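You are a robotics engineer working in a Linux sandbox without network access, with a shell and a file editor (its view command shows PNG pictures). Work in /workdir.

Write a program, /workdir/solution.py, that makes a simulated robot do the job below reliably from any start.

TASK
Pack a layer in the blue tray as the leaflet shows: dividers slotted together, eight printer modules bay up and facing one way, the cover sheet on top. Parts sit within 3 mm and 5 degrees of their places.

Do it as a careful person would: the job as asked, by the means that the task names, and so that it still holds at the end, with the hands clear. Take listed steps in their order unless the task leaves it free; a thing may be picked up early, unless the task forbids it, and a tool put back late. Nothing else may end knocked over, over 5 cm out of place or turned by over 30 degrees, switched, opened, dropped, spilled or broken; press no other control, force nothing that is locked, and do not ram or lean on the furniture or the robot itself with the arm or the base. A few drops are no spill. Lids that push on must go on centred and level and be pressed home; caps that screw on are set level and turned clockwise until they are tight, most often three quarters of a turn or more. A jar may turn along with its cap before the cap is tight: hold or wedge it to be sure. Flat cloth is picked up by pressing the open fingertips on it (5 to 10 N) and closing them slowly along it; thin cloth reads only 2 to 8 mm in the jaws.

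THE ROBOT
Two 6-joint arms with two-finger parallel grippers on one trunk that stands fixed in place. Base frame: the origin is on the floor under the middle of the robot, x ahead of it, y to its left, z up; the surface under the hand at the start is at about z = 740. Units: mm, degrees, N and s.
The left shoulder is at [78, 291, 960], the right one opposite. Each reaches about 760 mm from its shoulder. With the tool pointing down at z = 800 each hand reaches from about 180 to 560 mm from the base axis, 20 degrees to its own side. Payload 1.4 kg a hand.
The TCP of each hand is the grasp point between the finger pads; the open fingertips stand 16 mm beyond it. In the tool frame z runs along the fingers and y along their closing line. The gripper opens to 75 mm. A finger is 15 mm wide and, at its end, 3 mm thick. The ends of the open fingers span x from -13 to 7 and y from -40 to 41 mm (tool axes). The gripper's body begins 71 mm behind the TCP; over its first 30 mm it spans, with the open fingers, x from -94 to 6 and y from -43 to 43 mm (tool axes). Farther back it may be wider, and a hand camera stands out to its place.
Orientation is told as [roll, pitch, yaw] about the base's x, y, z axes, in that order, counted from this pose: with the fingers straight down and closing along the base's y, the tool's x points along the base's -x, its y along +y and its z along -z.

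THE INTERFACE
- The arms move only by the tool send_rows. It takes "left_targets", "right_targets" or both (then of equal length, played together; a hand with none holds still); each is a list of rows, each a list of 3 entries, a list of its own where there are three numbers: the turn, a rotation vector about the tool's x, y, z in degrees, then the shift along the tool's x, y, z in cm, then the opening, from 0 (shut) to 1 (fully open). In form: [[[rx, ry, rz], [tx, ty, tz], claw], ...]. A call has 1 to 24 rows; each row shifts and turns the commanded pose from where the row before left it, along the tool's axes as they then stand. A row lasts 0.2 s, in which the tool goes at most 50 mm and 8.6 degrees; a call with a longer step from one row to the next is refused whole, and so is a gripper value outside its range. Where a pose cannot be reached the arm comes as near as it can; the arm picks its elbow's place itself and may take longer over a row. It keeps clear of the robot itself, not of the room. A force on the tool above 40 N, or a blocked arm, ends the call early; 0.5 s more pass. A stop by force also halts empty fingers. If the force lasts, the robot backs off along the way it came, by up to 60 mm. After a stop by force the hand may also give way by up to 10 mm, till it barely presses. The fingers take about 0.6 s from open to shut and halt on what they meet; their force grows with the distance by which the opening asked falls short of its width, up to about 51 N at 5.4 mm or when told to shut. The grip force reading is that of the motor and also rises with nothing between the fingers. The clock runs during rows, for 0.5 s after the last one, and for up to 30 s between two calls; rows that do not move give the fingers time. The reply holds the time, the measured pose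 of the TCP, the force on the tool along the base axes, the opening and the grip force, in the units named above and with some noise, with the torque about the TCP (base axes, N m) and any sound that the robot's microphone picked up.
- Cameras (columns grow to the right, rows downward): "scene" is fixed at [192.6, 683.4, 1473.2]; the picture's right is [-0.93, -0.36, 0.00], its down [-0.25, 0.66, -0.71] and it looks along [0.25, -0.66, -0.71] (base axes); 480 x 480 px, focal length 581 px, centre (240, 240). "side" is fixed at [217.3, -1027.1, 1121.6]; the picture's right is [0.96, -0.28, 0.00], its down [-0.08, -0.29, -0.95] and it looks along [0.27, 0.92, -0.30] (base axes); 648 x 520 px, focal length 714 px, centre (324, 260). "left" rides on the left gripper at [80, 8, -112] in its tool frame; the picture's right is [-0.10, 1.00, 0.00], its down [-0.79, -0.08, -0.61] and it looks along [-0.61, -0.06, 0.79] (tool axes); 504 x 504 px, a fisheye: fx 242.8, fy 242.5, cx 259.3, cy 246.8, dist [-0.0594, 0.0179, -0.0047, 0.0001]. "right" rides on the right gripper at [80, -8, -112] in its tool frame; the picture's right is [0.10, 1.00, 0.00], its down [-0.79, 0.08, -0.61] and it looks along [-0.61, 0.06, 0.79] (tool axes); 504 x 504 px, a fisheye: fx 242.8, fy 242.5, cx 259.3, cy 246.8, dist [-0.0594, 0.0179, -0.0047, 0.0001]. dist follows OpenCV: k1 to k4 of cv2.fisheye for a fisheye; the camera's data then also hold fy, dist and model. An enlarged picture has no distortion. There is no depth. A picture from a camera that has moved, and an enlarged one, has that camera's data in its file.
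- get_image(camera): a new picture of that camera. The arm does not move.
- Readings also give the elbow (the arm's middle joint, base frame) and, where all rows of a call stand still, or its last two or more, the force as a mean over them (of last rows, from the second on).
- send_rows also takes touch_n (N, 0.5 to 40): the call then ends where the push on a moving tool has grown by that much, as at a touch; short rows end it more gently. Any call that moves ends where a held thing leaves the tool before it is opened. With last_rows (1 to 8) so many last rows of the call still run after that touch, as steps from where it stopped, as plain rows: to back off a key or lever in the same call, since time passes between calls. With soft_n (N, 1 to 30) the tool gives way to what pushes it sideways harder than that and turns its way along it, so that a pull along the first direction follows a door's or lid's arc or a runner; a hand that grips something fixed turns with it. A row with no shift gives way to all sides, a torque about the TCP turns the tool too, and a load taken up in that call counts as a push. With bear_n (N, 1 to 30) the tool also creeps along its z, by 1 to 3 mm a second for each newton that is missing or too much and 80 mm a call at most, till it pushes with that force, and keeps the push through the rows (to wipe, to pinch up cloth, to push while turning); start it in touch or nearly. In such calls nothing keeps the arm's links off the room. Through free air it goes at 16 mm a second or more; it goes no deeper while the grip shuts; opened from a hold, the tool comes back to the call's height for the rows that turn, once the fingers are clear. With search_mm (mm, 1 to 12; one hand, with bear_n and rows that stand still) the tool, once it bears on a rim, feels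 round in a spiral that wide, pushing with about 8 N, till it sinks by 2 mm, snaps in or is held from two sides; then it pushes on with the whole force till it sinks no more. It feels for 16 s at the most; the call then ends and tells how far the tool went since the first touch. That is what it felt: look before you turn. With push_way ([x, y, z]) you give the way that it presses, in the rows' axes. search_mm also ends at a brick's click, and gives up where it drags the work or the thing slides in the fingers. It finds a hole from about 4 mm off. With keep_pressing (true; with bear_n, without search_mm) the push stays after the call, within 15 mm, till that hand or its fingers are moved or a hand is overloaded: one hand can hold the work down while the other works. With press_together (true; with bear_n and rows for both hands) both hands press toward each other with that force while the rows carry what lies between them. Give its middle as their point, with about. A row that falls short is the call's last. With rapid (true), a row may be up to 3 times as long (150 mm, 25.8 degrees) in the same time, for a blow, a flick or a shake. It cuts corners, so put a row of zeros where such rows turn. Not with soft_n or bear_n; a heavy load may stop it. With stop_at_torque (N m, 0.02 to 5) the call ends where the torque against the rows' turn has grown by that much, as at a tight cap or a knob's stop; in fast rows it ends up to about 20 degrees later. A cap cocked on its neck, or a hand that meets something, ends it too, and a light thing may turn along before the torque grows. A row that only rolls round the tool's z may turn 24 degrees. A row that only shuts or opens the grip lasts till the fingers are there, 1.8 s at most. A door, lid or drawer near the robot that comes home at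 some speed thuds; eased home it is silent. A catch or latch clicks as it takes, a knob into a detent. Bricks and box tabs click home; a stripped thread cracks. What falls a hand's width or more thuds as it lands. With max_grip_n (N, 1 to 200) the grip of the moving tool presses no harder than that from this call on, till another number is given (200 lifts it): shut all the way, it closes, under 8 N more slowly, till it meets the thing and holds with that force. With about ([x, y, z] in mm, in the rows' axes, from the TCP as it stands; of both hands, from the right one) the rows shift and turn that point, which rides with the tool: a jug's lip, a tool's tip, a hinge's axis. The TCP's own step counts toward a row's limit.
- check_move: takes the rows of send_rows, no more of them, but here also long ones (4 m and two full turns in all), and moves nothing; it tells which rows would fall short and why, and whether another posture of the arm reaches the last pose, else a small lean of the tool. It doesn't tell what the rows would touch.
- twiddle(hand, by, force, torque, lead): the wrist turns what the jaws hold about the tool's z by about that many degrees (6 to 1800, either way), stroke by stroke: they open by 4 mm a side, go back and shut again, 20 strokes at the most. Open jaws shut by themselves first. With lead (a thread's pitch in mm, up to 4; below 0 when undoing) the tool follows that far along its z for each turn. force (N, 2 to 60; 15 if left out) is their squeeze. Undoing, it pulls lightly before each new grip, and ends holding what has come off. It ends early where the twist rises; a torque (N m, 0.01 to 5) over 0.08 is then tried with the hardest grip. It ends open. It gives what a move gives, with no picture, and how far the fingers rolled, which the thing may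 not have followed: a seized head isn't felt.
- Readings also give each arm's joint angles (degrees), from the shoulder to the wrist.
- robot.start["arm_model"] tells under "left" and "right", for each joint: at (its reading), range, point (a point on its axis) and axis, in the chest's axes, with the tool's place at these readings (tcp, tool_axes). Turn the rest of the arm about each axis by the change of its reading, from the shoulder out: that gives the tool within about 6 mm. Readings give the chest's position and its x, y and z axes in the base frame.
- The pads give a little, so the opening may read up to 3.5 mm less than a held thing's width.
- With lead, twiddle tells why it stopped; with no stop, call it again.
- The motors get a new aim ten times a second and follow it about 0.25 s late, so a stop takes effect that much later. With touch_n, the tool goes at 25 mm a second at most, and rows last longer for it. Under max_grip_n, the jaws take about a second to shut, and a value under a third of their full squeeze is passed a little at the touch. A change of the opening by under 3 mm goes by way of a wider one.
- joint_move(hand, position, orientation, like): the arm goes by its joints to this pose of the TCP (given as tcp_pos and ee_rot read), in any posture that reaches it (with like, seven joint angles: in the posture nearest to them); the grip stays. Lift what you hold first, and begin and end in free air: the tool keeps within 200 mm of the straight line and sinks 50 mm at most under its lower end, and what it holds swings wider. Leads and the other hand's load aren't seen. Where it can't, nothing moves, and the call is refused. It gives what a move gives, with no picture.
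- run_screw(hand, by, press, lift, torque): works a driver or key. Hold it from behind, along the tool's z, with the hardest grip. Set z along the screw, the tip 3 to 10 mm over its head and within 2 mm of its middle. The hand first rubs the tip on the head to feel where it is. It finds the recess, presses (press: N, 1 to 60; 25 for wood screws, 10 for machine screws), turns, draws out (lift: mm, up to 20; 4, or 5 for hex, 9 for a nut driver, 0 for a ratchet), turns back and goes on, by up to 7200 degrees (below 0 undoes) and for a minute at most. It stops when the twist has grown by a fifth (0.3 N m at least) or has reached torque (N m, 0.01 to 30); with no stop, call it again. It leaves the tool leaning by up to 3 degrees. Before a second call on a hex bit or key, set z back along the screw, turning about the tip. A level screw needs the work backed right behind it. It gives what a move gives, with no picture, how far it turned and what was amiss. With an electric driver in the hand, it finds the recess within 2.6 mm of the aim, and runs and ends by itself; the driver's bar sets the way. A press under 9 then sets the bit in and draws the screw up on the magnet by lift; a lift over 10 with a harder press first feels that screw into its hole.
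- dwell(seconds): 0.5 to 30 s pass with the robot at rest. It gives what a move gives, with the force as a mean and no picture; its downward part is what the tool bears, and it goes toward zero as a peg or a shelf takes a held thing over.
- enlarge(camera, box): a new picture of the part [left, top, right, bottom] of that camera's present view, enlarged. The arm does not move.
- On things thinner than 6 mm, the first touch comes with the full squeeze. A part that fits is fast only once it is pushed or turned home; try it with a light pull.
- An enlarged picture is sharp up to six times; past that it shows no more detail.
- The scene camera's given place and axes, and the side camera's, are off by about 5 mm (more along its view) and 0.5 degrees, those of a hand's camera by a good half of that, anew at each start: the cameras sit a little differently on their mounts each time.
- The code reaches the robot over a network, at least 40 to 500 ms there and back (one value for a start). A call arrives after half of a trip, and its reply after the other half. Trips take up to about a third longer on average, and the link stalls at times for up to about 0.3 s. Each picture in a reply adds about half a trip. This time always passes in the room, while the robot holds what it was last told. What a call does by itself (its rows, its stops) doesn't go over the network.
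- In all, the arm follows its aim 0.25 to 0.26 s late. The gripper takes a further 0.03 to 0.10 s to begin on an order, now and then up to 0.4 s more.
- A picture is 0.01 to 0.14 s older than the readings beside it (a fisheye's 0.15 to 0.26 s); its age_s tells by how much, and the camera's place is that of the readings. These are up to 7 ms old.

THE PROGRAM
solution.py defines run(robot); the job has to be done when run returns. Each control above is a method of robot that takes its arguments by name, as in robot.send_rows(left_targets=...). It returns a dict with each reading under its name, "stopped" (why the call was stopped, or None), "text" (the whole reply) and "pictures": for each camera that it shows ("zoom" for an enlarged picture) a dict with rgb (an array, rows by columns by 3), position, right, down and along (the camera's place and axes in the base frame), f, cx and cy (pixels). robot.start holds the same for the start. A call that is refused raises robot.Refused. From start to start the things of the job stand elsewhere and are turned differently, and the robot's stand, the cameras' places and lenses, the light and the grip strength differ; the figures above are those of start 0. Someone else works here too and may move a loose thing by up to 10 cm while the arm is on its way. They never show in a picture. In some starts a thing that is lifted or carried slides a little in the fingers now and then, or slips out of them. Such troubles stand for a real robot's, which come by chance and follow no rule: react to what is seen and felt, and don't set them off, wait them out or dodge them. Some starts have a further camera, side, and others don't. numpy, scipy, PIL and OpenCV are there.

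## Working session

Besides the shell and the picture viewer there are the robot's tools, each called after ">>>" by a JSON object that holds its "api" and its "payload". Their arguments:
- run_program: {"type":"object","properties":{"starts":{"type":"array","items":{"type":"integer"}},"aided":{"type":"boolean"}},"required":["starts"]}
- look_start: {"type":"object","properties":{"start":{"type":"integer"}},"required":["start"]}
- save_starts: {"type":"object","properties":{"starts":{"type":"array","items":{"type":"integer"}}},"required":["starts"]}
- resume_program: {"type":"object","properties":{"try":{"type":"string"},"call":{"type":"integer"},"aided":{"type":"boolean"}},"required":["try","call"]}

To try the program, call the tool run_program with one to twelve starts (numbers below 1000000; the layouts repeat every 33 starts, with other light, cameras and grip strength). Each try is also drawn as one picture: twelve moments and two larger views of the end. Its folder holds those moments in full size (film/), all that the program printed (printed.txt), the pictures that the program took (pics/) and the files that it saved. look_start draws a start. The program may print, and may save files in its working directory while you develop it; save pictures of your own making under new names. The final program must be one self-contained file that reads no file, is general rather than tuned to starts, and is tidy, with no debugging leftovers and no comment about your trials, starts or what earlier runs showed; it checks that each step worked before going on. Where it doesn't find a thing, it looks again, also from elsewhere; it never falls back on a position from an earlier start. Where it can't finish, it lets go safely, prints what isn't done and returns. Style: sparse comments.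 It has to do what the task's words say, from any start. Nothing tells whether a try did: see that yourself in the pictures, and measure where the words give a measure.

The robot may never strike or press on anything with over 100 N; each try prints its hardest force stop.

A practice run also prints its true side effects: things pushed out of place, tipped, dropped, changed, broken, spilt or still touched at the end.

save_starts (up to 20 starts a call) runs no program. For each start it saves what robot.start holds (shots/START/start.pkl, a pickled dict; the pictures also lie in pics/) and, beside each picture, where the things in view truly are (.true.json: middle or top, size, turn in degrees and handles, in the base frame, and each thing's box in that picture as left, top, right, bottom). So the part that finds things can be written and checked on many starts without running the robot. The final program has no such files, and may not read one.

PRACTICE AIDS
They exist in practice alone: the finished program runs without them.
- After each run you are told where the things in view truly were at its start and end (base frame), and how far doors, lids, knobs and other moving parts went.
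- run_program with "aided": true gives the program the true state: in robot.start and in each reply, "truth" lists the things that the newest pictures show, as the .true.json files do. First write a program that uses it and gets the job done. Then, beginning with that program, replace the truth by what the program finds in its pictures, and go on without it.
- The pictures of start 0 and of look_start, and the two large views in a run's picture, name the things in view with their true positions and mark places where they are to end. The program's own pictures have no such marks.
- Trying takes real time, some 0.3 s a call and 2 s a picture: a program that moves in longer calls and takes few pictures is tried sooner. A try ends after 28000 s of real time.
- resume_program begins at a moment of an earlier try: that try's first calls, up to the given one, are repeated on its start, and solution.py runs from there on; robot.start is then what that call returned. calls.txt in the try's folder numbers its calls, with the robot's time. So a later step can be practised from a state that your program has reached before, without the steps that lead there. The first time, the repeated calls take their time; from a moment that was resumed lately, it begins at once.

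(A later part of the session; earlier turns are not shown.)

```bash
cd /workdir; cat dev/vis.py
```

```text
from kin import *  # dev
from log import *  # dev

NONE, BLUE, DARK, TAN, WHITE, MIXED, LIT = range(7)
MAT = np.array([61.0, 120.0, 133.0])


class View:
    """A picture with its lens model and the body that stands for its camera."""

    def __init__(self, pic, camera, mat=None):
        self.pic = pic  # dev
        self.camera = camera
        self.rgb = np.asarray(pic["rgb"], np.float32)
        self.f = np.array([pic["f"], pic.get("fy", pic["f"])], float)
        self.c = np.array([pic["cx"], pic["cy"]], float) - 0.5
        self.k = np.asarray(pic["dist"], float) if "dist" in pic else None
        self.size = np.array(self.rgb.shape[1::-1])
        self.soft = cv2.GaussianBlur(self.rgb, (0, 0), 0.7)
        pixels = self.soft[::4, ::4].reshape(-1, 3)
        r, g, b = pixels.T
        on_mat = (g > 1.6 * r) & (g > 50) & (b < 1.3 * g)
        self.mat = np.median(pixels[on_mat], 0) if mat is None and on_mat.sum() > 150 else mat
        if self.mat is None:
            self.mat = MAT

    def _bend(self, t):
        return t * (1 + t ** 2 * (self.k[0] + t ** 2 * (self.k[1] + t ** 2 * (self.k[2] + t ** 2 * self.k[3]))))

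    def project(self, X):
        if self.k is None:
            return self.c + self.f * X[..., :2] / np.maximum(X[..., 2:], 1e-3)
        r = np.maximum(np.hypot(X[..., 0], X[..., 1]), 1e-9)
        t = np.minimum(np.arctan2(r, X[..., 2]), 1.6)
        return self.c + self.f * X[..., :2] * (self._bend(t) / r)[..., None]

    def pixels(self, points):
        return self.project(apply(inv(self.camera.world), points))

    def rays(self, uv):
        p = (np.asarray(uv, float) - self.c) / self.f
        r = np.maximum(np.hypot(p[..., 0], p[..., 1]), 1e-9)
        t = np.arctan(r)
        if self.k is not None:
            t = r.copy()
            for _ in range(6):
                t = np.minimum(t + r - self._bend(t), 1.6)
        return np.concatenate([p * (np.sin(t) / r)[..., None], np.cos(t)[..., None]], -1)

    def inside(self, uv, pad=2.0):
        ok = np.all((uv > pad) & (uv < self.size - 1 - pad), -1)
        if self.k is not None:
            ok &= np.hypot(uv[..., 0] - self.c[0], uv[..., 1] - self.c[1]) < 250 - pad
        return ok

    def sample(self, uv, image=None):
        image = self.soft if image is None else image
        m = uv.astype(np.float32)
        return cv2.remap(image, m[..., 0], m[..., 1], cv2.INTER_LINEAR, borderMode=cv2.BORDER_REPLICATE)


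class Shape:
    """A union of convex parts, with points along their edges; masks tell which of these show in light and in shade."""

    def __init__(self, parts, spacing):
        hulls, points = [], []
        for vertices, material in parts:
            hull = ConvexHull(vertices)
            hulls.append(np.unique(hull.equations.round(5) + 0.0, axis=0))
            for i, (tri, near) in enumerate(zip(hull.simplices, hull.neighbors)):
                for k in range(3):
                    n1, n2 = hull.equations[i, :3], hull.equations[near[k], :3]
                    a, b = hull.points[np.delete(tri, k)]
                    length = np.linalg.norm(b - a)
                    if near[k] < i or n1 @ n2 > 0.99999 or length < 0.45 * spacing:
                        continue
                    count = max(5 if material == WHITE else 1, round(length / spacing))
                    for s in (np.arange(count) + 0.5) / count:
                        points.append(np.r_[a + s * (b - a), (b - a) / length, n1, n2, material])
        self.planes = np.tile([0, 0, 0, -1.0], (len(hulls), max(map(len, hulls)), 1))
        for i, h in enumerate(hulls):
            self.planes[i, :len(h)] = h
        self.materials = np.array([m for _, m in parts])
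        self.parts = [v for v, _ in parts]
        self.bounds = box(*zip(np.vstack(self.parts).min(0), np.vstack(self.parts).max(0)))
        self.radius = np.linalg.norm(self.bounds[-1] - self.bounds[0]) / 2
        self.middles = np.array([(v.min(0) + v.max(0)) / 2 for v, _ in parts])
        self.radii = np.array([np.linalg.norm(v - m, axis=1).max() for (v, _), m in zip(parts, self.middles)])
        e = np.array(points)
        e = e[self.distance(e[:, :3]) > -0.05]
        self.point, self.tangent, self.n1, self.n2, self.material = e[:, :3], e[:, 3:6], e[:, 6:9], e[:, 9:12], e[:, 12]
        self.in_light = self.in_shade = np.ones(len(e), bool)
        self.rim = ~self.in_light

    def distance(self, X):
        """A lower bound of the distance to the shape; negative inside."""
        return (np.einsum("pfk,nk->npf", self.planes[..., :3], X) + self.planes[..., 3]).max(2).min(1)

    def cast(self, origin, dirs):
        """Range and material of the first hit along each unit ray."""
        depth, material = np.full(len(dirs), np.inf), np.zeros(len(dirs), int)
        to = self.middles - origin
        ray, part = np.nonzero((to ** 2).sum(1) - (dirs @ to.T) ** 2 < self.radii ** 2)
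        if len(ray):
            slope = np.einsum("nfk,nk->nf", self.planes[part, :, :3], dirs[ray]) + 1e-12
            t = -(self.planes[..., :3] @ origin + self.planes[..., 3])[part] / slope
            enter = np.where(slope < 0, t, 0).max(1)
            hit = np.nonzero(enter < np.where(slope > 0, t, np.inf).min(1))[0]
            hit = hit[np.argsort(-enter[hit])]
            depth[ray[hit]], material[ray[hit]] = enter[hit], self.materials[part[hit]]
        return depth, material


class Body:
    """A shape at a pose, in the base frame or on the body that carries it."""

    def __init__(self, shape, pose, on=None):
        self.shape, self.pose, self.on = shape, pose.copy(), on
        self.seen, self.shares, self.shaded = 0, np.zeros(3), False
        self.cov = np.eye(6) * 1e6

    @property
    def world(self):
        return self.pose if self.on is None else self.on.world @ self.pose

    @property
    def corners(self):
        return apply(self.world, self.shape.bounds)

    @property
    def spread(self):
        return np.sqrt(np.diag(self.cov))

    @property
    def score(self):
        """The share of its edges that matched, in the worse of its two level directions."""
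        return float(self.shares[:2].min())

    def lineage(self):
        return [self] + ([] if self.on is None else self.on.lineage())

    def put_on(self, carrier):
        self.pose = self.world if carrier is None else inv(carrier.world) @ self.world
        self.on = carrier


def cast_all(placed, dirs):
    depth, material = np.full(len(dirs), np.inf), np.zeros(len(dirs), int)
    for shape, T in placed:
        middle = apply(T, shape.bounds.mean(0))
        i = np.nonzero(middle @ middle - np.maximum(dirs @ middle, 0) ** 2 < shape.radius ** 2)[0]
        if len(i):
            d, m = shape.cast(-T[:3, :3].T @ T[:3, 3], dirs[i] @ T[:3, :3])
            nearer = d < depth[i]
            depth[i[nearer]], material[i[nearer]] = d[nearer], m[nearer]
    return depth, material


def outline(view, body, placed, limit=450):
    """Edge points of a body that show between two materials, or as a lit rim."""
    shape, T = body.shape, inv(view.camera.world) @ body.world
    look = shape.point - inv(T)[:3, 3]
    faces = -np.array([(look * n).sum(1) for n in (shape.n1, shape.n2)]) / np.linalg.norm(look, axis=1)
    (f1, f2), rim = faces > 0, shape.rim & (faces.min(0) > 0.12)
    X = apply(T, shape.point)
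    uv = view.project(X)
    shows = ((f1 ^ f2) | (f1 & (shape.material == WHITE)) | rim) & (shape.in_shade if body.shaded else shape.in_light)
    i = np.nonzero(shows & view.inside(uv, 5) & (X[:, 2] > 5))[0]
    X, uv, rim = X[i], uv[i], rim[i]
    along = view.project(X + 0.1 * shape.tangent[i] @ T[:3, :3].T) - uv
    speed = np.linalg.norm(along, axis=1) + 1e-9
    normal = along[:, ::-1] * [1, -1] / speed[:, None]
    reach = np.linalg.norm(X, axis=1)
    steps = np.array([-2.2, -0.5, 0.0, 0.5, 2.2])
    depth, material = cast_all(placed, view.rays(uv[:, None] + steps[:, None] * normal[:, None]).reshape(-1, 3))
    depth, material = depth.reshape(-1, 5), material.reshape(-1, 5)
    a, b = material[:, 1], material[:, 3]
    ok = ((a != b) ^ rim) & (a == material[:, 0]) & (b == material[:, 4]) & (np.maximum(a, b) != MIXED)
    ok &= (depth[:, 2] > reach - 1.0) & (speed > 0.02 * view.f[0] / reach)
    ok &= (a == shape.material[i]) | (b == shape.material[i])
    keep = np.nonzero(ok)[0]
    if len(keep) > limit:
        keep = keep[np.linspace(0, len(keep) - 1, limit).astype(int)]
    upward = ((view.project(X + T[:3, 2]) - uv) * normal).sum(1) > 0
    normal = normal * np.where(np.where(rim, upward, b > a), 1, -1)[:, None]
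    return shape.point[i[keep]], uv[keep], normal[keep], np.where(rim, LIT, np.maximum(a, b))[keep], reach[keep]


def match_edges(view, uv, normal, kind, radius):
    """Offset along each normal of the best edge into the leading material, whether there is one, and its weight."""
    step = 0.5 if radius.max() < 8 else 1.0
    inward = round(2 / step)
    half = int(min(radius.max(), 60) / step) + 1
    offsets = np.arange(-half - 1, half + inward + 1) * step
    at = uv[:, None] + offsets[None, :, None] * normal[:, None]
    side = (normal[:, ::-1] * [1, -1])[:, None]
    rgb = sum(view.sample(at + s * side) for s in (-1.5, 0, 1.5)) * (MAT / view.mat / 3) + 1
    r, g, b, low, high = rgb[..., 0], rgb[..., 1], rgb[..., 2], rgb.min(2), rgb.max(2)
    which = [kind[:, None] == k for k in (WHITE, TAN, DARK, LIT)]
    level = np.select(which, [low, r - b, 0.9 * low - 1.6 * high, g], 2.5 * (b - 1.11 * g))
    belongs = np.select(which[:3], [ramp(low / high, 0.6, 0.75), ramp(r / b, 0.85, 1.1), ramp(low - high, -60, -35)],
                        ramp(b / g, 1.15, 1.22))
    rise = np.gradient(level, step, axis=1) * view.inside(at, 1)
    size = 2 * half + 1
    left, mid, right = rise[:, :size], rise[:, 1:size + 1], rise[:, 2:size + 2]
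    offsets = offsets[1:size + 1]
    far = np.abs(offsets) / radius[:, None]
    merit = np.minimum(mid, 30) * belongs[:, 1 + inward:]
    merit = np.where((mid >= left) & (mid > right) & (merit > 3) & (far <= 1), merit * (1 - 0.6 * far), 0)
    n, j = np.arange(len(uv)), merit.argmax(1)
    curve = np.minimum(left[n, j] - 2 * mid[n, j] + right[n, j], -1e-6)
    shift = offsets[j] + step * np.clip(0.5 * (left[n, j] - right[n, j]) / curve, -1, 1)
    return shift, merit[n, j] > 0, np.clip(mid[n, j] / 12, 0, 1)


def pixel_jacobian(view, T, points, normal):
    """Pixels of a body's points, and their change along the normals per twist of the body."""
    X = apply(T, points)
    uv = view.project(X)
    grad = np.stack([((view.project(X + 0.01 * e) - uv) * normal).sum(1) * 100 for e in np.eye(3)], 1) @ T[:3, :3]
    return uv, np.c_[grad, np.radians(np.cross(points, grad))]


def fit(views, bodies, measured, free, radii):
    """Moves the free bodies (body: sigma) till the edges of the measured ones match; search radii in mm."""
    slot = {b: slice(6 * i, 6 * i + 6) for i, b in enumerate(free)}
    start = {b: b.pose.copy() for b in free}
    prior = np.concatenate([1 / np.maximum(sigma, 1e-4) ** 2 for sigma in free.values()])
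    for radius in radii:
        found = []
        for view in views:
            to_camera = inv(view.camera.world)
            placed = [(b.shape, to_camera @ b.world) for b in bodies]
            for b in measured:
                points, uv, normal, kind, reach = outline(view, b, placed)
                if len(points):
                    span = np.maximum(radius * view.f[0] / reach, 2.0)
                    shift, ok, weight = match_edges(view, uv, normal, kind, span)
                    found.append((b, view, points, uv + shift[:, None] * normal, normal, weight * ok, span, reach))
        for step in range(3):
            H = np.diag(prior)
            g = -prior * np.concatenate([untwist(inv(start[b]) @ b.pose) for b in free])
            tally = {b: np.zeros((2, 3)) for b in measured}
            for b, view, points, edge, normal, weight, span, reach in found:
                uv, own = pixel_jacobian(view, inv(view.camera.world) @ b.world, points, normal)
                J = np.zeros((len(points), len(prior)))
                for sign, line in ((1, b.lineage()), (-1, view.camera.lineage())):
                    for carrier in line:
                        if carrier in free:
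                            J[:, slot[carrier]] += sign * own @ adjoint(inv(b.world) @ carrier.world)
                e = ((edge - uv) * normal).sum(1)
                w = weight / (np.maximum(0.45, span / (3 + 2 * step)) ** 2 + e ** 2) / 6
                H += (J.T * w) @ J
                g += J.T @ (w * e)
                across = own[:, :3] ** 2 / (own[:, :3] ** 2).sum(1, keepdims=True)
                close = (weight > 0) & (np.abs(e) < np.maximum(1.0, 0.6 * view.f[0] / reach))
                tally[b] += [across[close].sum(0), across.sum(0)]
            delta = np.linalg.solve(H, g)
            for b in free:
                b.pose = b.pose @ twist(delta[slot[b]])
    cov = np.linalg.inv(H)
    for b in free:
        b.cov = cov[slot[b], slot[b]]
    for b, (matched, seen) in tally.items():
        b.seen, b.shares = round(seen.sum()), (matched + 1) / (seen + 2)
```

```bash
cd /workdir; cat dev/arm.py
```

```text
from shapes import *  # dev

MOUNTS = {"right": frame([80.1, -7.85, -111.0], turn([-30.58, -27.72, 81.08])),
          "left": frame([80.07, 7.82, -110.46], turn([-28.46, -31.36, 91.75]))}
OPENING = 75.0
CLEAR, ARMS_APART = TABLE + 55, 165.0
HULL = np.vstack([box((-7, 6), (-41, 41), (16,)), box((-50, 6), (-52, 52), (-32,)), box((-96, 8), (-50, 50), (-66, -170)),
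                  box((72, 100), (-22, 22), (-134, -106))])
# Per joint, in degrees: its dead band, its least sure step, and the scatter of a step.
FRICTION = np.array([0.36, 0.92, 0.47, 0.66, 0.64, 0.5])
LEAST_STEP = np.array([0.05, 0.1, 0.3, 0.3, 0.05, 0.05])
SCATTER = np.array([0.06, 0.14, 0.18, 0.18, 0.07, 0.07])
# Arm model: joint offsets, sag per N m, backlash, and a twist of the tool.
MODEL_MEAN = np.r_[np.zeros(6), 0, 0.05, 0.05, 0.35, 0, 0, 0.12, 0, 0, 0.04, 0.12, 0.05, np.zeros(6)]
MODEL_SIGMA = np.r_[1, 1.5, 1.5, 1.5, 1.5, 1.5, 1e-3, 0.04, 0.04, 0.3, 0.4, 1e-3, 0.04, 1e-3, 1e-3, 0.04, 0.05, 0.03,
                    0.7, 0.7, 0.7, 0.3, 0.3, 0.3]


class Trouble(Exception):
    """A step did not work."""


def overreach(step):
    """How far past its dead band a joint is aimed when it moves by a step: it creeps a little before that."""
    step = np.clip(step, 0.02, 50)
    return step + 0.15 * np.log(-np.expm1(-step / 0.15))


def gauge(spot, tolerance, slant=(0, 0)):
    """Turns a twist of the tool into errors at a spot, in tolerances; a shift along the slant counts as height."""
    shear = np.eye(6)
    shear[:2, 2] = np.negative(slant)
    return shear @ adjoint(inv(spot)) / np.array(tolerance, float)[:, None]


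def gravity_torque(side, q):
    shoulder, elbow, joint4, wrist, T = chain(side, q)
    masses = np.array([1.47, 0.98, 0.47, 0.4, 0.65])
    centres = np.array([(shoulder + elbow) / 2, (elbow + joint4) / 2, wrist, wrist, apply(T, [-38, 0, -90])])
    axes = jacobian(side, q)[3:].T
    torque = np.zeros(6)
    for j, point in enumerate((shoulder, elbow, joint4, wrist)):
        lever = masses[j:] @ (centres[j:] - point)
        torque[j + 1] = 9.81e-3 * (lever[0] * axes[j + 1, 1] - lever[1] * axes[j + 1, 0])
    return torque


class Arm:
    """One arm, driven in joint space with its friction and its calibration allowed for."""

    def __init__(self, robot, side):
        self.robot, self.side = robot, side
        self.model, self.drift = MODEL_MEAN.copy(), np.eye(4)
        self.play, self.bias, self.friction = np.zeros(6), np.zeros(6), FRICTION.copy()
        self.q = read_joints(side, robot.start)
        self.aim, self.claw, self.synced = self.q.copy(), 1.0, False
        self.hand = Body(PALM, np.eye(4))
        self.camera = Body(None, MOUNTS[side], self.hand)
        self.fingers = [Body(FINGERS[s], np.eye(4), self.hand) for s in (-1, 1)]
        self.lens = View(robot.start["pictures"][side], self.camera)
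        self.held = self.taken_at = self.taken_from = self.partner = None
        self.take(robot.start)

    @property
    def pose(self):
        return self.hand.pose

    @property
    def riders(self):
        return [self.hand] + self.fingers + ([self.held] if self.held else [])

    def take(self, reply):
        q = read_joints(self.side, reply)
        self.play = np.clip(self.play + (q - self.q) / 0.13, -1, 1)
        self.q, self.width = q, float(reply[self.side + "_width"])
        self.reply = reply  # dev
        for s, finger in zip((-1, 1), self.fingers):
            finger.pose = frame([0, s * self.width / 2, 0])
        self.correct(self.drift)

    def correct(self, drift):
        """Sets the local correction between the arm's model and where the camera finds the hand."""
        self.drift = drift
        self.hand.pose = drift @ self.tool(self.q, self.play)

    def settle(self):
        """Keeps the hand where a fit has put it."""
        self.drift = self.pose @ inv(self.tool(self.q, self.play))

    def slack(self, q, play):
        """The true joint angles less the read ones are this matrix times the model."""
        torque = gravity_torque(self.side, q)
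        flank = np.clip(play - torque / 0.08, -1, 1)
        return np.hstack([np.eye(6), np.diag(torque), -np.diag(flank), np.zeros((6, 6))])

    def tool(self, q, play):
        return fk(self.side, q + self.slack(q, play) @ self.model) @ twist(self.model[18:])

    def joints(self, T, room=0.0):
        """The joint readings at which the tool is at T; None where it is out of reach."""
        true = ik(self.side, inv(self.drift) @ T @ inv(twist(self.model[18:])))
        if true is None:
            return None
        play = np.clip(self.play + (true - self.q - self.slack(self.q, self.play) @ self.model) / 0.3, -1, 1)
        q = true - self.slack(true, play) @ self.model
        return q if margin(q) > room and stand_gap(self.side, fk(self.side, q)) > 3 + room else None

    def gap(self, path):
        other = skeleton(self.partner.side, self.partner.q)
        return min(apart(skeleton(self.side, q), other) for q in path)

    def lowest(self, T):
        points = HULL if self.held is None else np.vstack([HULL, apply(self.held.pose, self.held.shape.bounds)])
        return float((points @ T[2, :3]).min() + T[2, 3])

    def sync(self):
        """Makes the commanded pose known, by commanding the present one."""
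        T = fk(self.side, self.q)
        angles = Rotation.from_matrix(T[:3, :3] @ DOWN).as_euler("xyz", degrees=True)
        self.aim = self.q.copy()
        self.take(self.robot.joint_move(hand=self.side, position=T[:3, 3].tolist(), orientation=angles.tolist()))
        self.synced = True

    def send(self, aims, give=9.0):
        """Plays joint aims as rows; raises Trouble if the arm is stopped, or a joint falls short by more than give."""
        rows, last = [], self.aim
        for q in aims:
            for parts in range(1, 40):
                frames = [fk(self.side, last + (q - last) * i / parts) for i in range(parts + 1)]
                steps = [untwist(inv(a) @ b) for a, b in zip(frames, frames[1:])]
                if all(np.linalg.norm(s[:3]) < 49 and np.linalg.norm(s[3:]) < 8.5 for s in steps):
                    break
            rows += [[s[3:].tolist(), (s[:3] / 10).tolist(), self.claw] for s in steps]
            last = q
        self.aim = last.copy()
        for i in range(0, len(rows), 24):
            reply = self.robot.send_rows(**{self.side + "_targets": rows[i:i + 24]})
            self.take(reply)
            if reply["stopped"]:
                note("STOPPED", reply["text"])  # dev
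                self.aim, self.synced = self.q.copy(), False
                raise Trouble(f"the {self.side} arm was stopped: {reply['stopped']}")
        if np.abs(self.q - self.aim).max() > give:
            note("FAR", self.q - self.aim, reply["text"])  # dev
            self.synced = False
            raise Trouble(f"the {self.side} arm fell short")

    def follow(self, path, free=True):
        """Leads each joint along the path by its friction; at rest the aims sit amid the dead bands."""
        aims, start, last, way, run = [], self.q, self.q, np.zeros(6), np.zeros(6)
        for q in path:
            step, lead = q - last, self.friction.copy()
            lead[1] *= 0.25 + gravity_torque(self.side, q)[1] / 11
            heading = np.where(np.abs(step) > 0.04, np.sign(step), way)
            run, way = np.where(heading == way, run, 0) + step * heading, heading
            if not aims and np.abs(step).max() < 3:
                aims.append(last + self.bias + 0.7 * lead * way)
            aims.append(q + self.bias + way * (lead + overreach(run) - np.clip(run, 0.02, 50)))
            last = q
        self.send(aims + [aims[-1], last + self.bias], 4.5 if free else 9.0)
        self.play = np.where(run > 0.3, way, self.play)
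        self.correct(self.drift)
        trace(self.side, len(path), free, start, last, self.q, way, self.bias, self.friction)  # dev
        if free:
            run = np.minimum(run, 5)
            short = np.clip(overreach(run) - overreach(run + (self.q - last) * way), -0.6, 0.6) * np.abs(way)
            creep = (self.q - start) * (way == 0)
            creep = np.clip(creep - np.clip(creep, -0.06, 0.06), -0.3, 0.3)
            self.bias = np.clip(self.bias + 0.33 * short * way - 1.2 * creep, -0.9, 0.9)
            self.friction = np.clip(self.friction + 0.15 * short - 0.3 * np.abs(creep), 0.5 * FRICTION, 1.7 * FRICTION)

    def line(self, *goals, step=12.0, free=True):
        """Moves the tool along straight lines."""
        path, last = [], self.pose
        for T in goals:
            d = untwist(inv(last) @ T)
            n = math.ceil(max(np.linalg.norm(d[:3]) / step, np.linalg.norm(d[3:]) / min(7, step / 2), 1e-6))
            path += [self.joints(between(last, T, (i + 1) / n)) for i in range(n)]
            last = T
        if any(q is None for q in path):
            raise Trouble(f"a place is out of the {self.side} arm's reach")
        self.follow(path, free)

    def response(self):
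        """The tool's twist per degree of each joint."""
        return np.kron(np.eye(2), self.pose[:3, :3].T) @ jacobian(self.side, self.q)

    def step(self, step, free=True):
        play = np.where(step == 0, self.play, np.sign(step))
        self.follow([self.q + step + (self.slack(self.q, self.play) - self.slack(self.q, play)) @ self.model], free)

    def nudge(self, miss, scale, free=True):
        """A small move that makes up what is missing on a gauge, by those joints whose stick and slip matters least."""
        J, best = scale @ self.response(), (np.inf, None)
        for used in itertools.product((False, True), repeat=6):
            used = np.array(used)
            A, step = J[:, used], np.zeros(6)
            step[used] = np.linalg.solve(A.T @ A + 0.05 * np.eye(used.sum()), A.T @ miss)
            step = np.where(used, np.sign(step) * np.maximum(np.abs(step), LEAST_STEP), 0)
            cost = ((miss - J @ step) ** 2).sum() + ((A * SCATTER[used]) ** 2).sum()
            if used.any() and cost < best[0]:
                best = cost, step
        before, q = self.pose, self.q  # dev
        self.step(best[1], free)
        note("      nudge", best[1], "did", self.q - q, "miss", miss, "->", miss - scale @ untwist(inv(before) @ self.pose))  # dev

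    def trim(self, T, scale, tries=5, free=True):
        """Brings the tool to T, within the tolerances of a gauge."""
        for _ in range(tries):
            miss = untwist(inv(self.pose) @ T)
            if np.abs(scale @ miss).max() < 1:
                return
            if np.linalg.norm(miss) > 9:
                self.line(T, free=free)
            else:
                self.nudge(scale @ miss, scale, free)

    def above(self, T, least=40.0):
        """The pose from which the tool comes down to T: clear of all that stands on the table."""
        rise = max(least, CLEAR - self.lowest(T))
        return frame([*(-0.4 * rise * T[:2, 2]), rise]) @ T

    def rise(self):
        rise = CLEAR - self.lowest(self.pose)
        while rise > 3:
            for outward in (0, -0.5, 0.5, -1.5):
                T = frame(rz(self.q[0]) @ [outward * rise, 0, rise]) @ self.pose
                if self.joints(T, 1) is not None:
                    return self.line(T, free=False)
            rise -= 5

    def route(self, goal):
        """Even steps in joint space to a goal, arched where they would sink."""
        floor = min(self.lowest(self.pose), self.lowest(self.drift @ self.tool(goal, self.play)), CLEAR + 20) - 3
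        n, arch = math.ceil(max(np.abs(goal - self.q).max() / 7, 1e-6)), 0
        while True:
            path = [self.q + (goal - self.q) * s - [0, arch * math.sin(math.pi * s), 0, 0, 0, 0]
                    for s in np.linspace(0, 1, n + 1)]
            poses = [self.drift @ self.tool(q, self.play) for q in path]
            steps = [untwist(inv(a) @ b) for a, b in zip(poses, poses[1:])]
            if any(np.linalg.norm(s[:3]) > 40 or np.linalg.norm(s[3:]) > 7.5 for s in steps):
                n += 1
            elif min(map(self.lowest, poses)) < floor and arch < 30:
                arch += 2
            else:
                return path[1:]

    def travel(self, T, insist=True):
        """Rises clear of the table and goes to the tool pose T, round the stand, with the other arm out of the way."""
        self.rise()
        if not self.synced:
            self.sync()
        if np.linalg.norm(T[:3, 3] - self.pose[:3, 3]) > 120:
            self.correct(np.eye(4))
        goal = self.joints(T)
        if goal is None:
            raise Trouble(f"a place is out of the {self.side} arm's reach")
        path = self.route(goal)
        if insist and self.gap(path) < ARMS_APART:
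            self.partner.park(False)
        if min(stand_gap(self.side, fk(self.side, q)) for q in path) < 2:
            note("detour")  # dev
            self.follow(self.route(np.r_[(self.q[0] + goal[0]) / 2, 25, 85, 70, 0, (self.q[5] + goal[5]) / 2]))
            path = self.route(goal)
        self.follow(path)

    def park(self, insist=True):
        sign = 1 if self.side == "left" else -1
        T = pointing([300, 450 * sign, 970], 25 * sign)
        if np.linalg.norm(self.pose[:3, 3] - T[:3, 3]) > 30:
            self.travel(T, insist)

    def jaws(self, width):
        self.claw = float(np.clip(width / OPENING, 0, 1))
        self.send([self.aim])

    def grasp(self, body, pose):
        """Notes that a body now rides in the fingers at a pose."""
        self.held, self.taken_at, self.taken_from = body, self.pose, body.on
        body.pose, body.on = pose, self.hand

    def release(self, width, onto=None):
        self.follow([self.q], free=False)
        self.held.put_on(onto)
        self.held = None
        self.jaws(width)

    def put_back(self):
        """Sets what is held down where it was taken."""
        if np.linalg.norm(untwist(inv(self.pose) @ self.taken_at)) > 35:
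            self.travel(self.above(self.taken_at))
        self.line(self.taken_at, step=6, free=False)
        self.release(self.width + 14, self.taken_from)
        self.line(lifted(self.pose, 20), step=6, free=False)

    def picture(self, points=None, pad=0.05):
        """The hand camera's whole view, or its enlarged part that holds the points (base frame)."""
        if points is None:
            self.lens = View(self.robot.get_image(camera=self.side)["pictures"][self.side], self.camera)
            return self.lens
        X = apply(inv(self.camera.world), points)
        slopes = np.clip(X[:, :2] / np.maximum(X[:, 2:], 1), -1.3, 1.3)
        middle, half = (slopes.min(0) + slopes.max(0)) / 2, max(np.ptp(slopes, axis=0).max() / 2 + pad, 0.18)
        uv = np.clip(self.lens.project(np.array([(middle[0] + s * half, middle[1], 1) for s in (-1, 0, 1)])), 6, 497)
        row = (uv[:, 1].min() + uv[:, 1].max()) / 2
        part = [round(v) for v in (uv[0, 0], row - 5, uv[2, 0], row + 5)]
        return View(self.robot.enlarge(camera=self.side, box=part)["pictures"]["zoom"], self.camera, self.lens.mat)


def calibrate(sightings, arms, tray):
    """Fits the arm models and the tray's place to sightings (arm, joints, play, tray in the tool frame, spread)."""
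    slots = {arm.side: slice(6 + 24 * i, 30 + 24 * i) for i, arm in enumerate(arms)}
    weight = 1 / np.r_[100, 100, 1e-3, 1e-3, 1e-3, 30, np.tile(MODEL_SIGMA, len(arms))] ** 2
    for step in range(8):
        H = np.diag(weight)
        g = weight * np.concatenate([np.zeros(6)] + [MODEL_MEAN - arm.model for arm in arms])
        misses = []
        for arm, q, play, seen, spread in sightings:
            T, slack = arm.tool(q, play), arm.slack(q, play)
            to_tray = adjoint(inv(seen))
            J = np.zeros((6, len(weight)))
            J[:, :6] = np.eye(6)
            moves = np.kron(np.eye(2), T[:3, :3].T) @ jacobian(arm.side, q + slack @ arm.model) @ slack
            J[:, slots[arm.side]] = -to_tray @ (moves + np.eye(6, 24, 18))
            e = untwist(inv(tray.pose) @ T @ seen)
            W = np.linalg.inv(spread + to_tray @ np.diag([0.4] * 3 + [0.03] * 3) @ to_tray.T)
            misses.append(math.sqrt(e @ W @ e / 6))
            W /= 1 + (misses[-1] / 2) ** 2 * (step > 1)
            H += J.T @ W @ J
            g += J.T @ W @ e
        delta = np.linalg.solve(H, g)
        tray.pose = tray.pose @ twist(delta[:6])
        for arm in arms:
            arm.model += delta[slots[arm.side]]
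    return np.array(misses)
```

```bash
cd /workdir; cat dev/eyes.py
```

```text
from find import *  # dev

HAND_SIGMA = (1.5, 1.5, 2.0, 0.4, 0.4, 0.3)
WATCHER_SIGMA = (6, 6, 6, 1.5, 1.5, 1.5)
WIDE, NEAR, FINE = (20, 14, 9, 5, 3, 1.8, 1.2), (8, 5, 3, 1.8, 1.2), (3, 1.8, 1.2, 1.2)
TIPS = frame([0, 0, 16])


def flat(shift, yaw):
    """The sigma of a thing that may only slide on the table."""
    return shift, shift, 0, 0, 0, yaw


def facing(T, like):
    """T, turned by half a turn if that brings its y axis nearer to a direction."""
    return T @ frame(R=rz(180 * (T[:2, 1] @ like[:2] < 0)))


def pinch(tip, yaw=0.0, tilt=0.0, lean=0.0):
    """The tool frame that puts the fingertips at a point."""
    return pointing(tip, yaw, tilt, lean) @ inv(TIPS)


def comfort(arm, *poses):
    """How far the arm stays from its limits at these tool poses; below zero out of reach."""
    room = 90.0
    for T in poses:
        q = arm.joints(T)
        if q is None:
            return -1.0
        room = min(room, margin(q), (q[2] - Q_LOW[2]) / 3, stand_gap(arm.side, fk(arm.side, q)))
    return room


class Scene:
    """The arms, and what is known of the things on the table."""

    def __init__(self, robot):
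        self.robot = robot
        self.left, self.right = self.arms = Arm(robot, "left"), Arm(robot, "right")
        self.left.partner, self.right.partner = self.right, self.left
        self.things, self.stand, self.tray = [], Body(STAND, np.eye(4)), None

    def study(self, views, free, radii=NEAR, tag=""):
        """Fits the free bodies (body: sigma) to the views; these may be hands, whose local correction then follows."""
        parts = [b for arm in self.arms for b in [arm.hand] + arm.fingers]
        measured = [b for b in free if b not in parts]
        measured += [b for b in self.things if b.on in measured and b not in free and b.shape in (LONG, SHORT)]
        bodies = self.things + parts + [self.stand] + [b for b in measured if b not in self.things]
        before = {b: b.pose.copy() for b in free}  # dev
        fit(views, bodies, measured, {b: np.array(sigma, float) for b, sigma in free.items()}, radii)
        for arm in self.arms:
            arm.settle()
        n = keep(tag, views, bodies, before, {b: np.array(s, float) for b, s in free.items()}, measured, radii, q=[a.q for a in self.arms], width=[a.width for a in self.arms])  # dev
        note(f"look {n} {tag}", *[f"\n      {NAMES[id(b.shape)]} {b.shares}/{b.seen} moved {untwist(inv(before[b]) @ b.pose)} sd {b.spread}" for b in free])  # dev

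    def choose(self, views, body, guesses, free, radii, least, enough=0.0, tag=""):
        """Fits from guesses of a body's pose, and keeps the best result if it scores at least so much."""
        before = best = {b: (b.pose, b.shares) for b in free}
        for guess in guesses:
            for b in free:
                b.pose = guess if b is body else before[b][0]
            self.study(views, free, radii, tag)
            if body.score > least and body.seen > 25:
                least, best = body.score, {b: (b.pose, b.shares) for b in free}
                if body.score > enough:
                    break
        for b in free:
            b.pose, b.shares = best[b]
        for arm in self.arms:
            arm.settle()
        return best is not before

    def search(self, arm, view, shape, top, centre, reach, count=1):
        return locate(view, arm.riders, shape, top, centre, reach, count)

    def relocate(self, arm, body, top, sigma=HAND_SIGMA, least=0.48):
        """Finds a thing that stands level where it was, or near there, in a new picture; tells whether it did."""
        view = arm.picture()

        def guesses():
            yield body.pose
            for _, T in self.search(arm, view, body.shape, top, body.pose[:2, 3], 150, 2):
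                yield facing(T, body.pose[:2, 1])
        return self.choose([view], body, guesses(), {body: flat(10, 3), arm.hand: sigma}, WIDE, least, 0.65, "find")

    def look_for(self, arm, body, top, name):
        for shift, azimuth, distance, elevation in ((0, None, 300, 70), (70, 150, 380, 60), (-70, 210, 380, 60)):
            self.vantage(arm, body.pose[:3, 3] + [0, shift, 0], distance, elevation, azimuth)
            if self.relocate(arm, body, top, least=0.55):
                return
        raise Trouble(f"the {name} was not found")

    def vantage(self, arm, target, distance, elevation, azimuth=None, beside=False):
        """Brings the camera to look at a point, as nearly from the given side as the arm allows."""
        if azimuth is None:
            away = root(arm.side) - target
            azimuth = math.degrees(math.atan2(away[1], away[0]))
        options = itertools.product((0, -30, 40, 80, 130, 200), (0, -8, 8, -16, 16, -30), (0, -10, 10, -20, 20, -35, 35, -50, 50))
        weights = np.array([0.08, 1, 1] if beside else [0.25, 1, 0.5])
        for dd, de, da in sorted(options, key=lambda o: np.linalg.norm(o * weights)):
            eye = target + rz(azimuth + da) @ ry(-elevation - de) @ [distance + dd, 0, 0]
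            T = pointing(eye, azimuth + da + 180, 66 - elevation - de) @ frame(-arm.camera.pose[:3, 3])
            q = arm.joints(T, 7)
            if q is not None and arm.lowest(T) > CLEAR and not (beside and arm.gap([q]) < ARMS_APART + 25):
                note("vantage", arm.side, distance + dd, elevation + de, azimuth + da)  # dev
                return arm.travel(T, not beside)
        raise Trouble(f"the {arm.side} arm finds no place to look from")

    def sight_fingers(self, arm):
        """Finds where the camera sits relative to the fingers."""
        arm.picture()
        view = arm.picture(apply(arm.pose, box((-6, 6), (-44, 44), (-15, 16))))
        fit([view], arm.fingers, arm.fingers, {arm.camera: np.array([3, 3, 3, 0.3, 0.3, 0.3])}, (6, 4, 2.5, 1.5, 0.8, 0.6))
        note("fingers", arm.side, untwist(inv(MOUNTS[arm.side]) @ arm.camera.pose), [f.shares for f in arm.fingers])  # dev

    def viewpoints(self, arm, count):
        """Widely different tool poses from which the arm sees the tray."""
        rng, options = np.random.default_rng(1), []
        x, y = self.tray.pose[:2, 3]
        corners = apply(self.tray.pose, box((-165, 0, 165), (-71, 71), (22,)))
        for _ in range(4000):
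            place = [rng.uniform(250, x), y + rng.uniform(-200, 420), rng.uniform(850, 950)]
            T = pointing(place, rng.uniform(-130, 130), rng.uniform(-5, 35), rng.uniform(-25, 25))
            q = ik(arm.side, T)
            if margin(q) > 10 and abs(q[0]) < 62 and stand_gap(arm.side, T) > 25:
                X = apply(inv(T @ arm.camera.pose), corners)
                uv = arm.lens.project(X)
                clear = arm.lens.inside(uv, 25) & (uv[:, 1] < 240) & (np.linalg.norm(X, axis=1) < 530)
                if clear.sum() >= 5:
                    options.append(q)
        chosen, scale = [arm.q], np.array([1.5, 1, 1, 1, 1, 0.35])
        while options and len(chosen) <= count:
            gaps = [min(np.linalg.norm((q - c) * scale) for c in chosen) for q in options]
            chosen.append(options.pop(int(np.argmax(gaps))))
        tour = [chosen.pop(0)]
        while chosen:
            tour.append(chosen.pop(int(np.argmin([np.abs(q - tour[-1]).max() for q in chosen]))))
        return [fk(arm.side, q) for q in tour[1:]]

    def sight_tray(self, arm, centre, reach):
        """The empty tray as the arm sees it from where it stands; None if unseen."""
        view = arm.picture()
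        merit, T = self.search(arm, view, TRAY, TABLE + 22, centre, reach)[0]
        tray = Body(TRAY, facing(T, [1, 0]))
        self.study([view], {tray: (20, 20, 15, 4, 4, 5)}, WIDE, "tray")
        return tray if merit > 0.5 and tray.score > 0.52 and tray.seen > 100 else None

    def calibrate_arms(self):
        """Finds the tray, and fits both arms' models to its looks from many postures."""
        sightings = []
        for arm in self.arms:
            arm.sync()
        for arm, first in ((self.right, pointing([370, -190, 960], 0, 25)), (self.left, pointing([380, 120, 960], -40, 20))):
            arm.partner.park(False)
            arm.travel(first)
            self.sight_fingers(arm)
            for shift in ((0, 0), (60, 70), (0, -90), (-40, 90)):
                if self.tray is None:
                    arm.travel(frame([*shift, 0]) @ first)
                    self.tray = self.sight_tray(arm, (500, -180), 270)
            if self.tray is None:
                raise Trouble("the tray was not found")
            self.tray.pose = level(self.tray.pose, TABLE)
            for T in self.viewpoints(arm, 7):
                arm.travel(T)
                tray = self.sight_tray(arm, self.tray.pose[:2, 3], 130)
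                if tray:
                    sightings.append((arm, arm.q, arm.play, inv(arm.pose) @ tray.pose, tray.cov))
                    misses = calibrate(sightings, self.arms, self.tray)
                    arm.correct(np.eye(4))
            note("calibrated", arm.side, misses, "\n", arm.model, self.tray.pose[:3, 3], yaw_of(self.tray.pose))  # dev
        self.things.append(self.tray)
```

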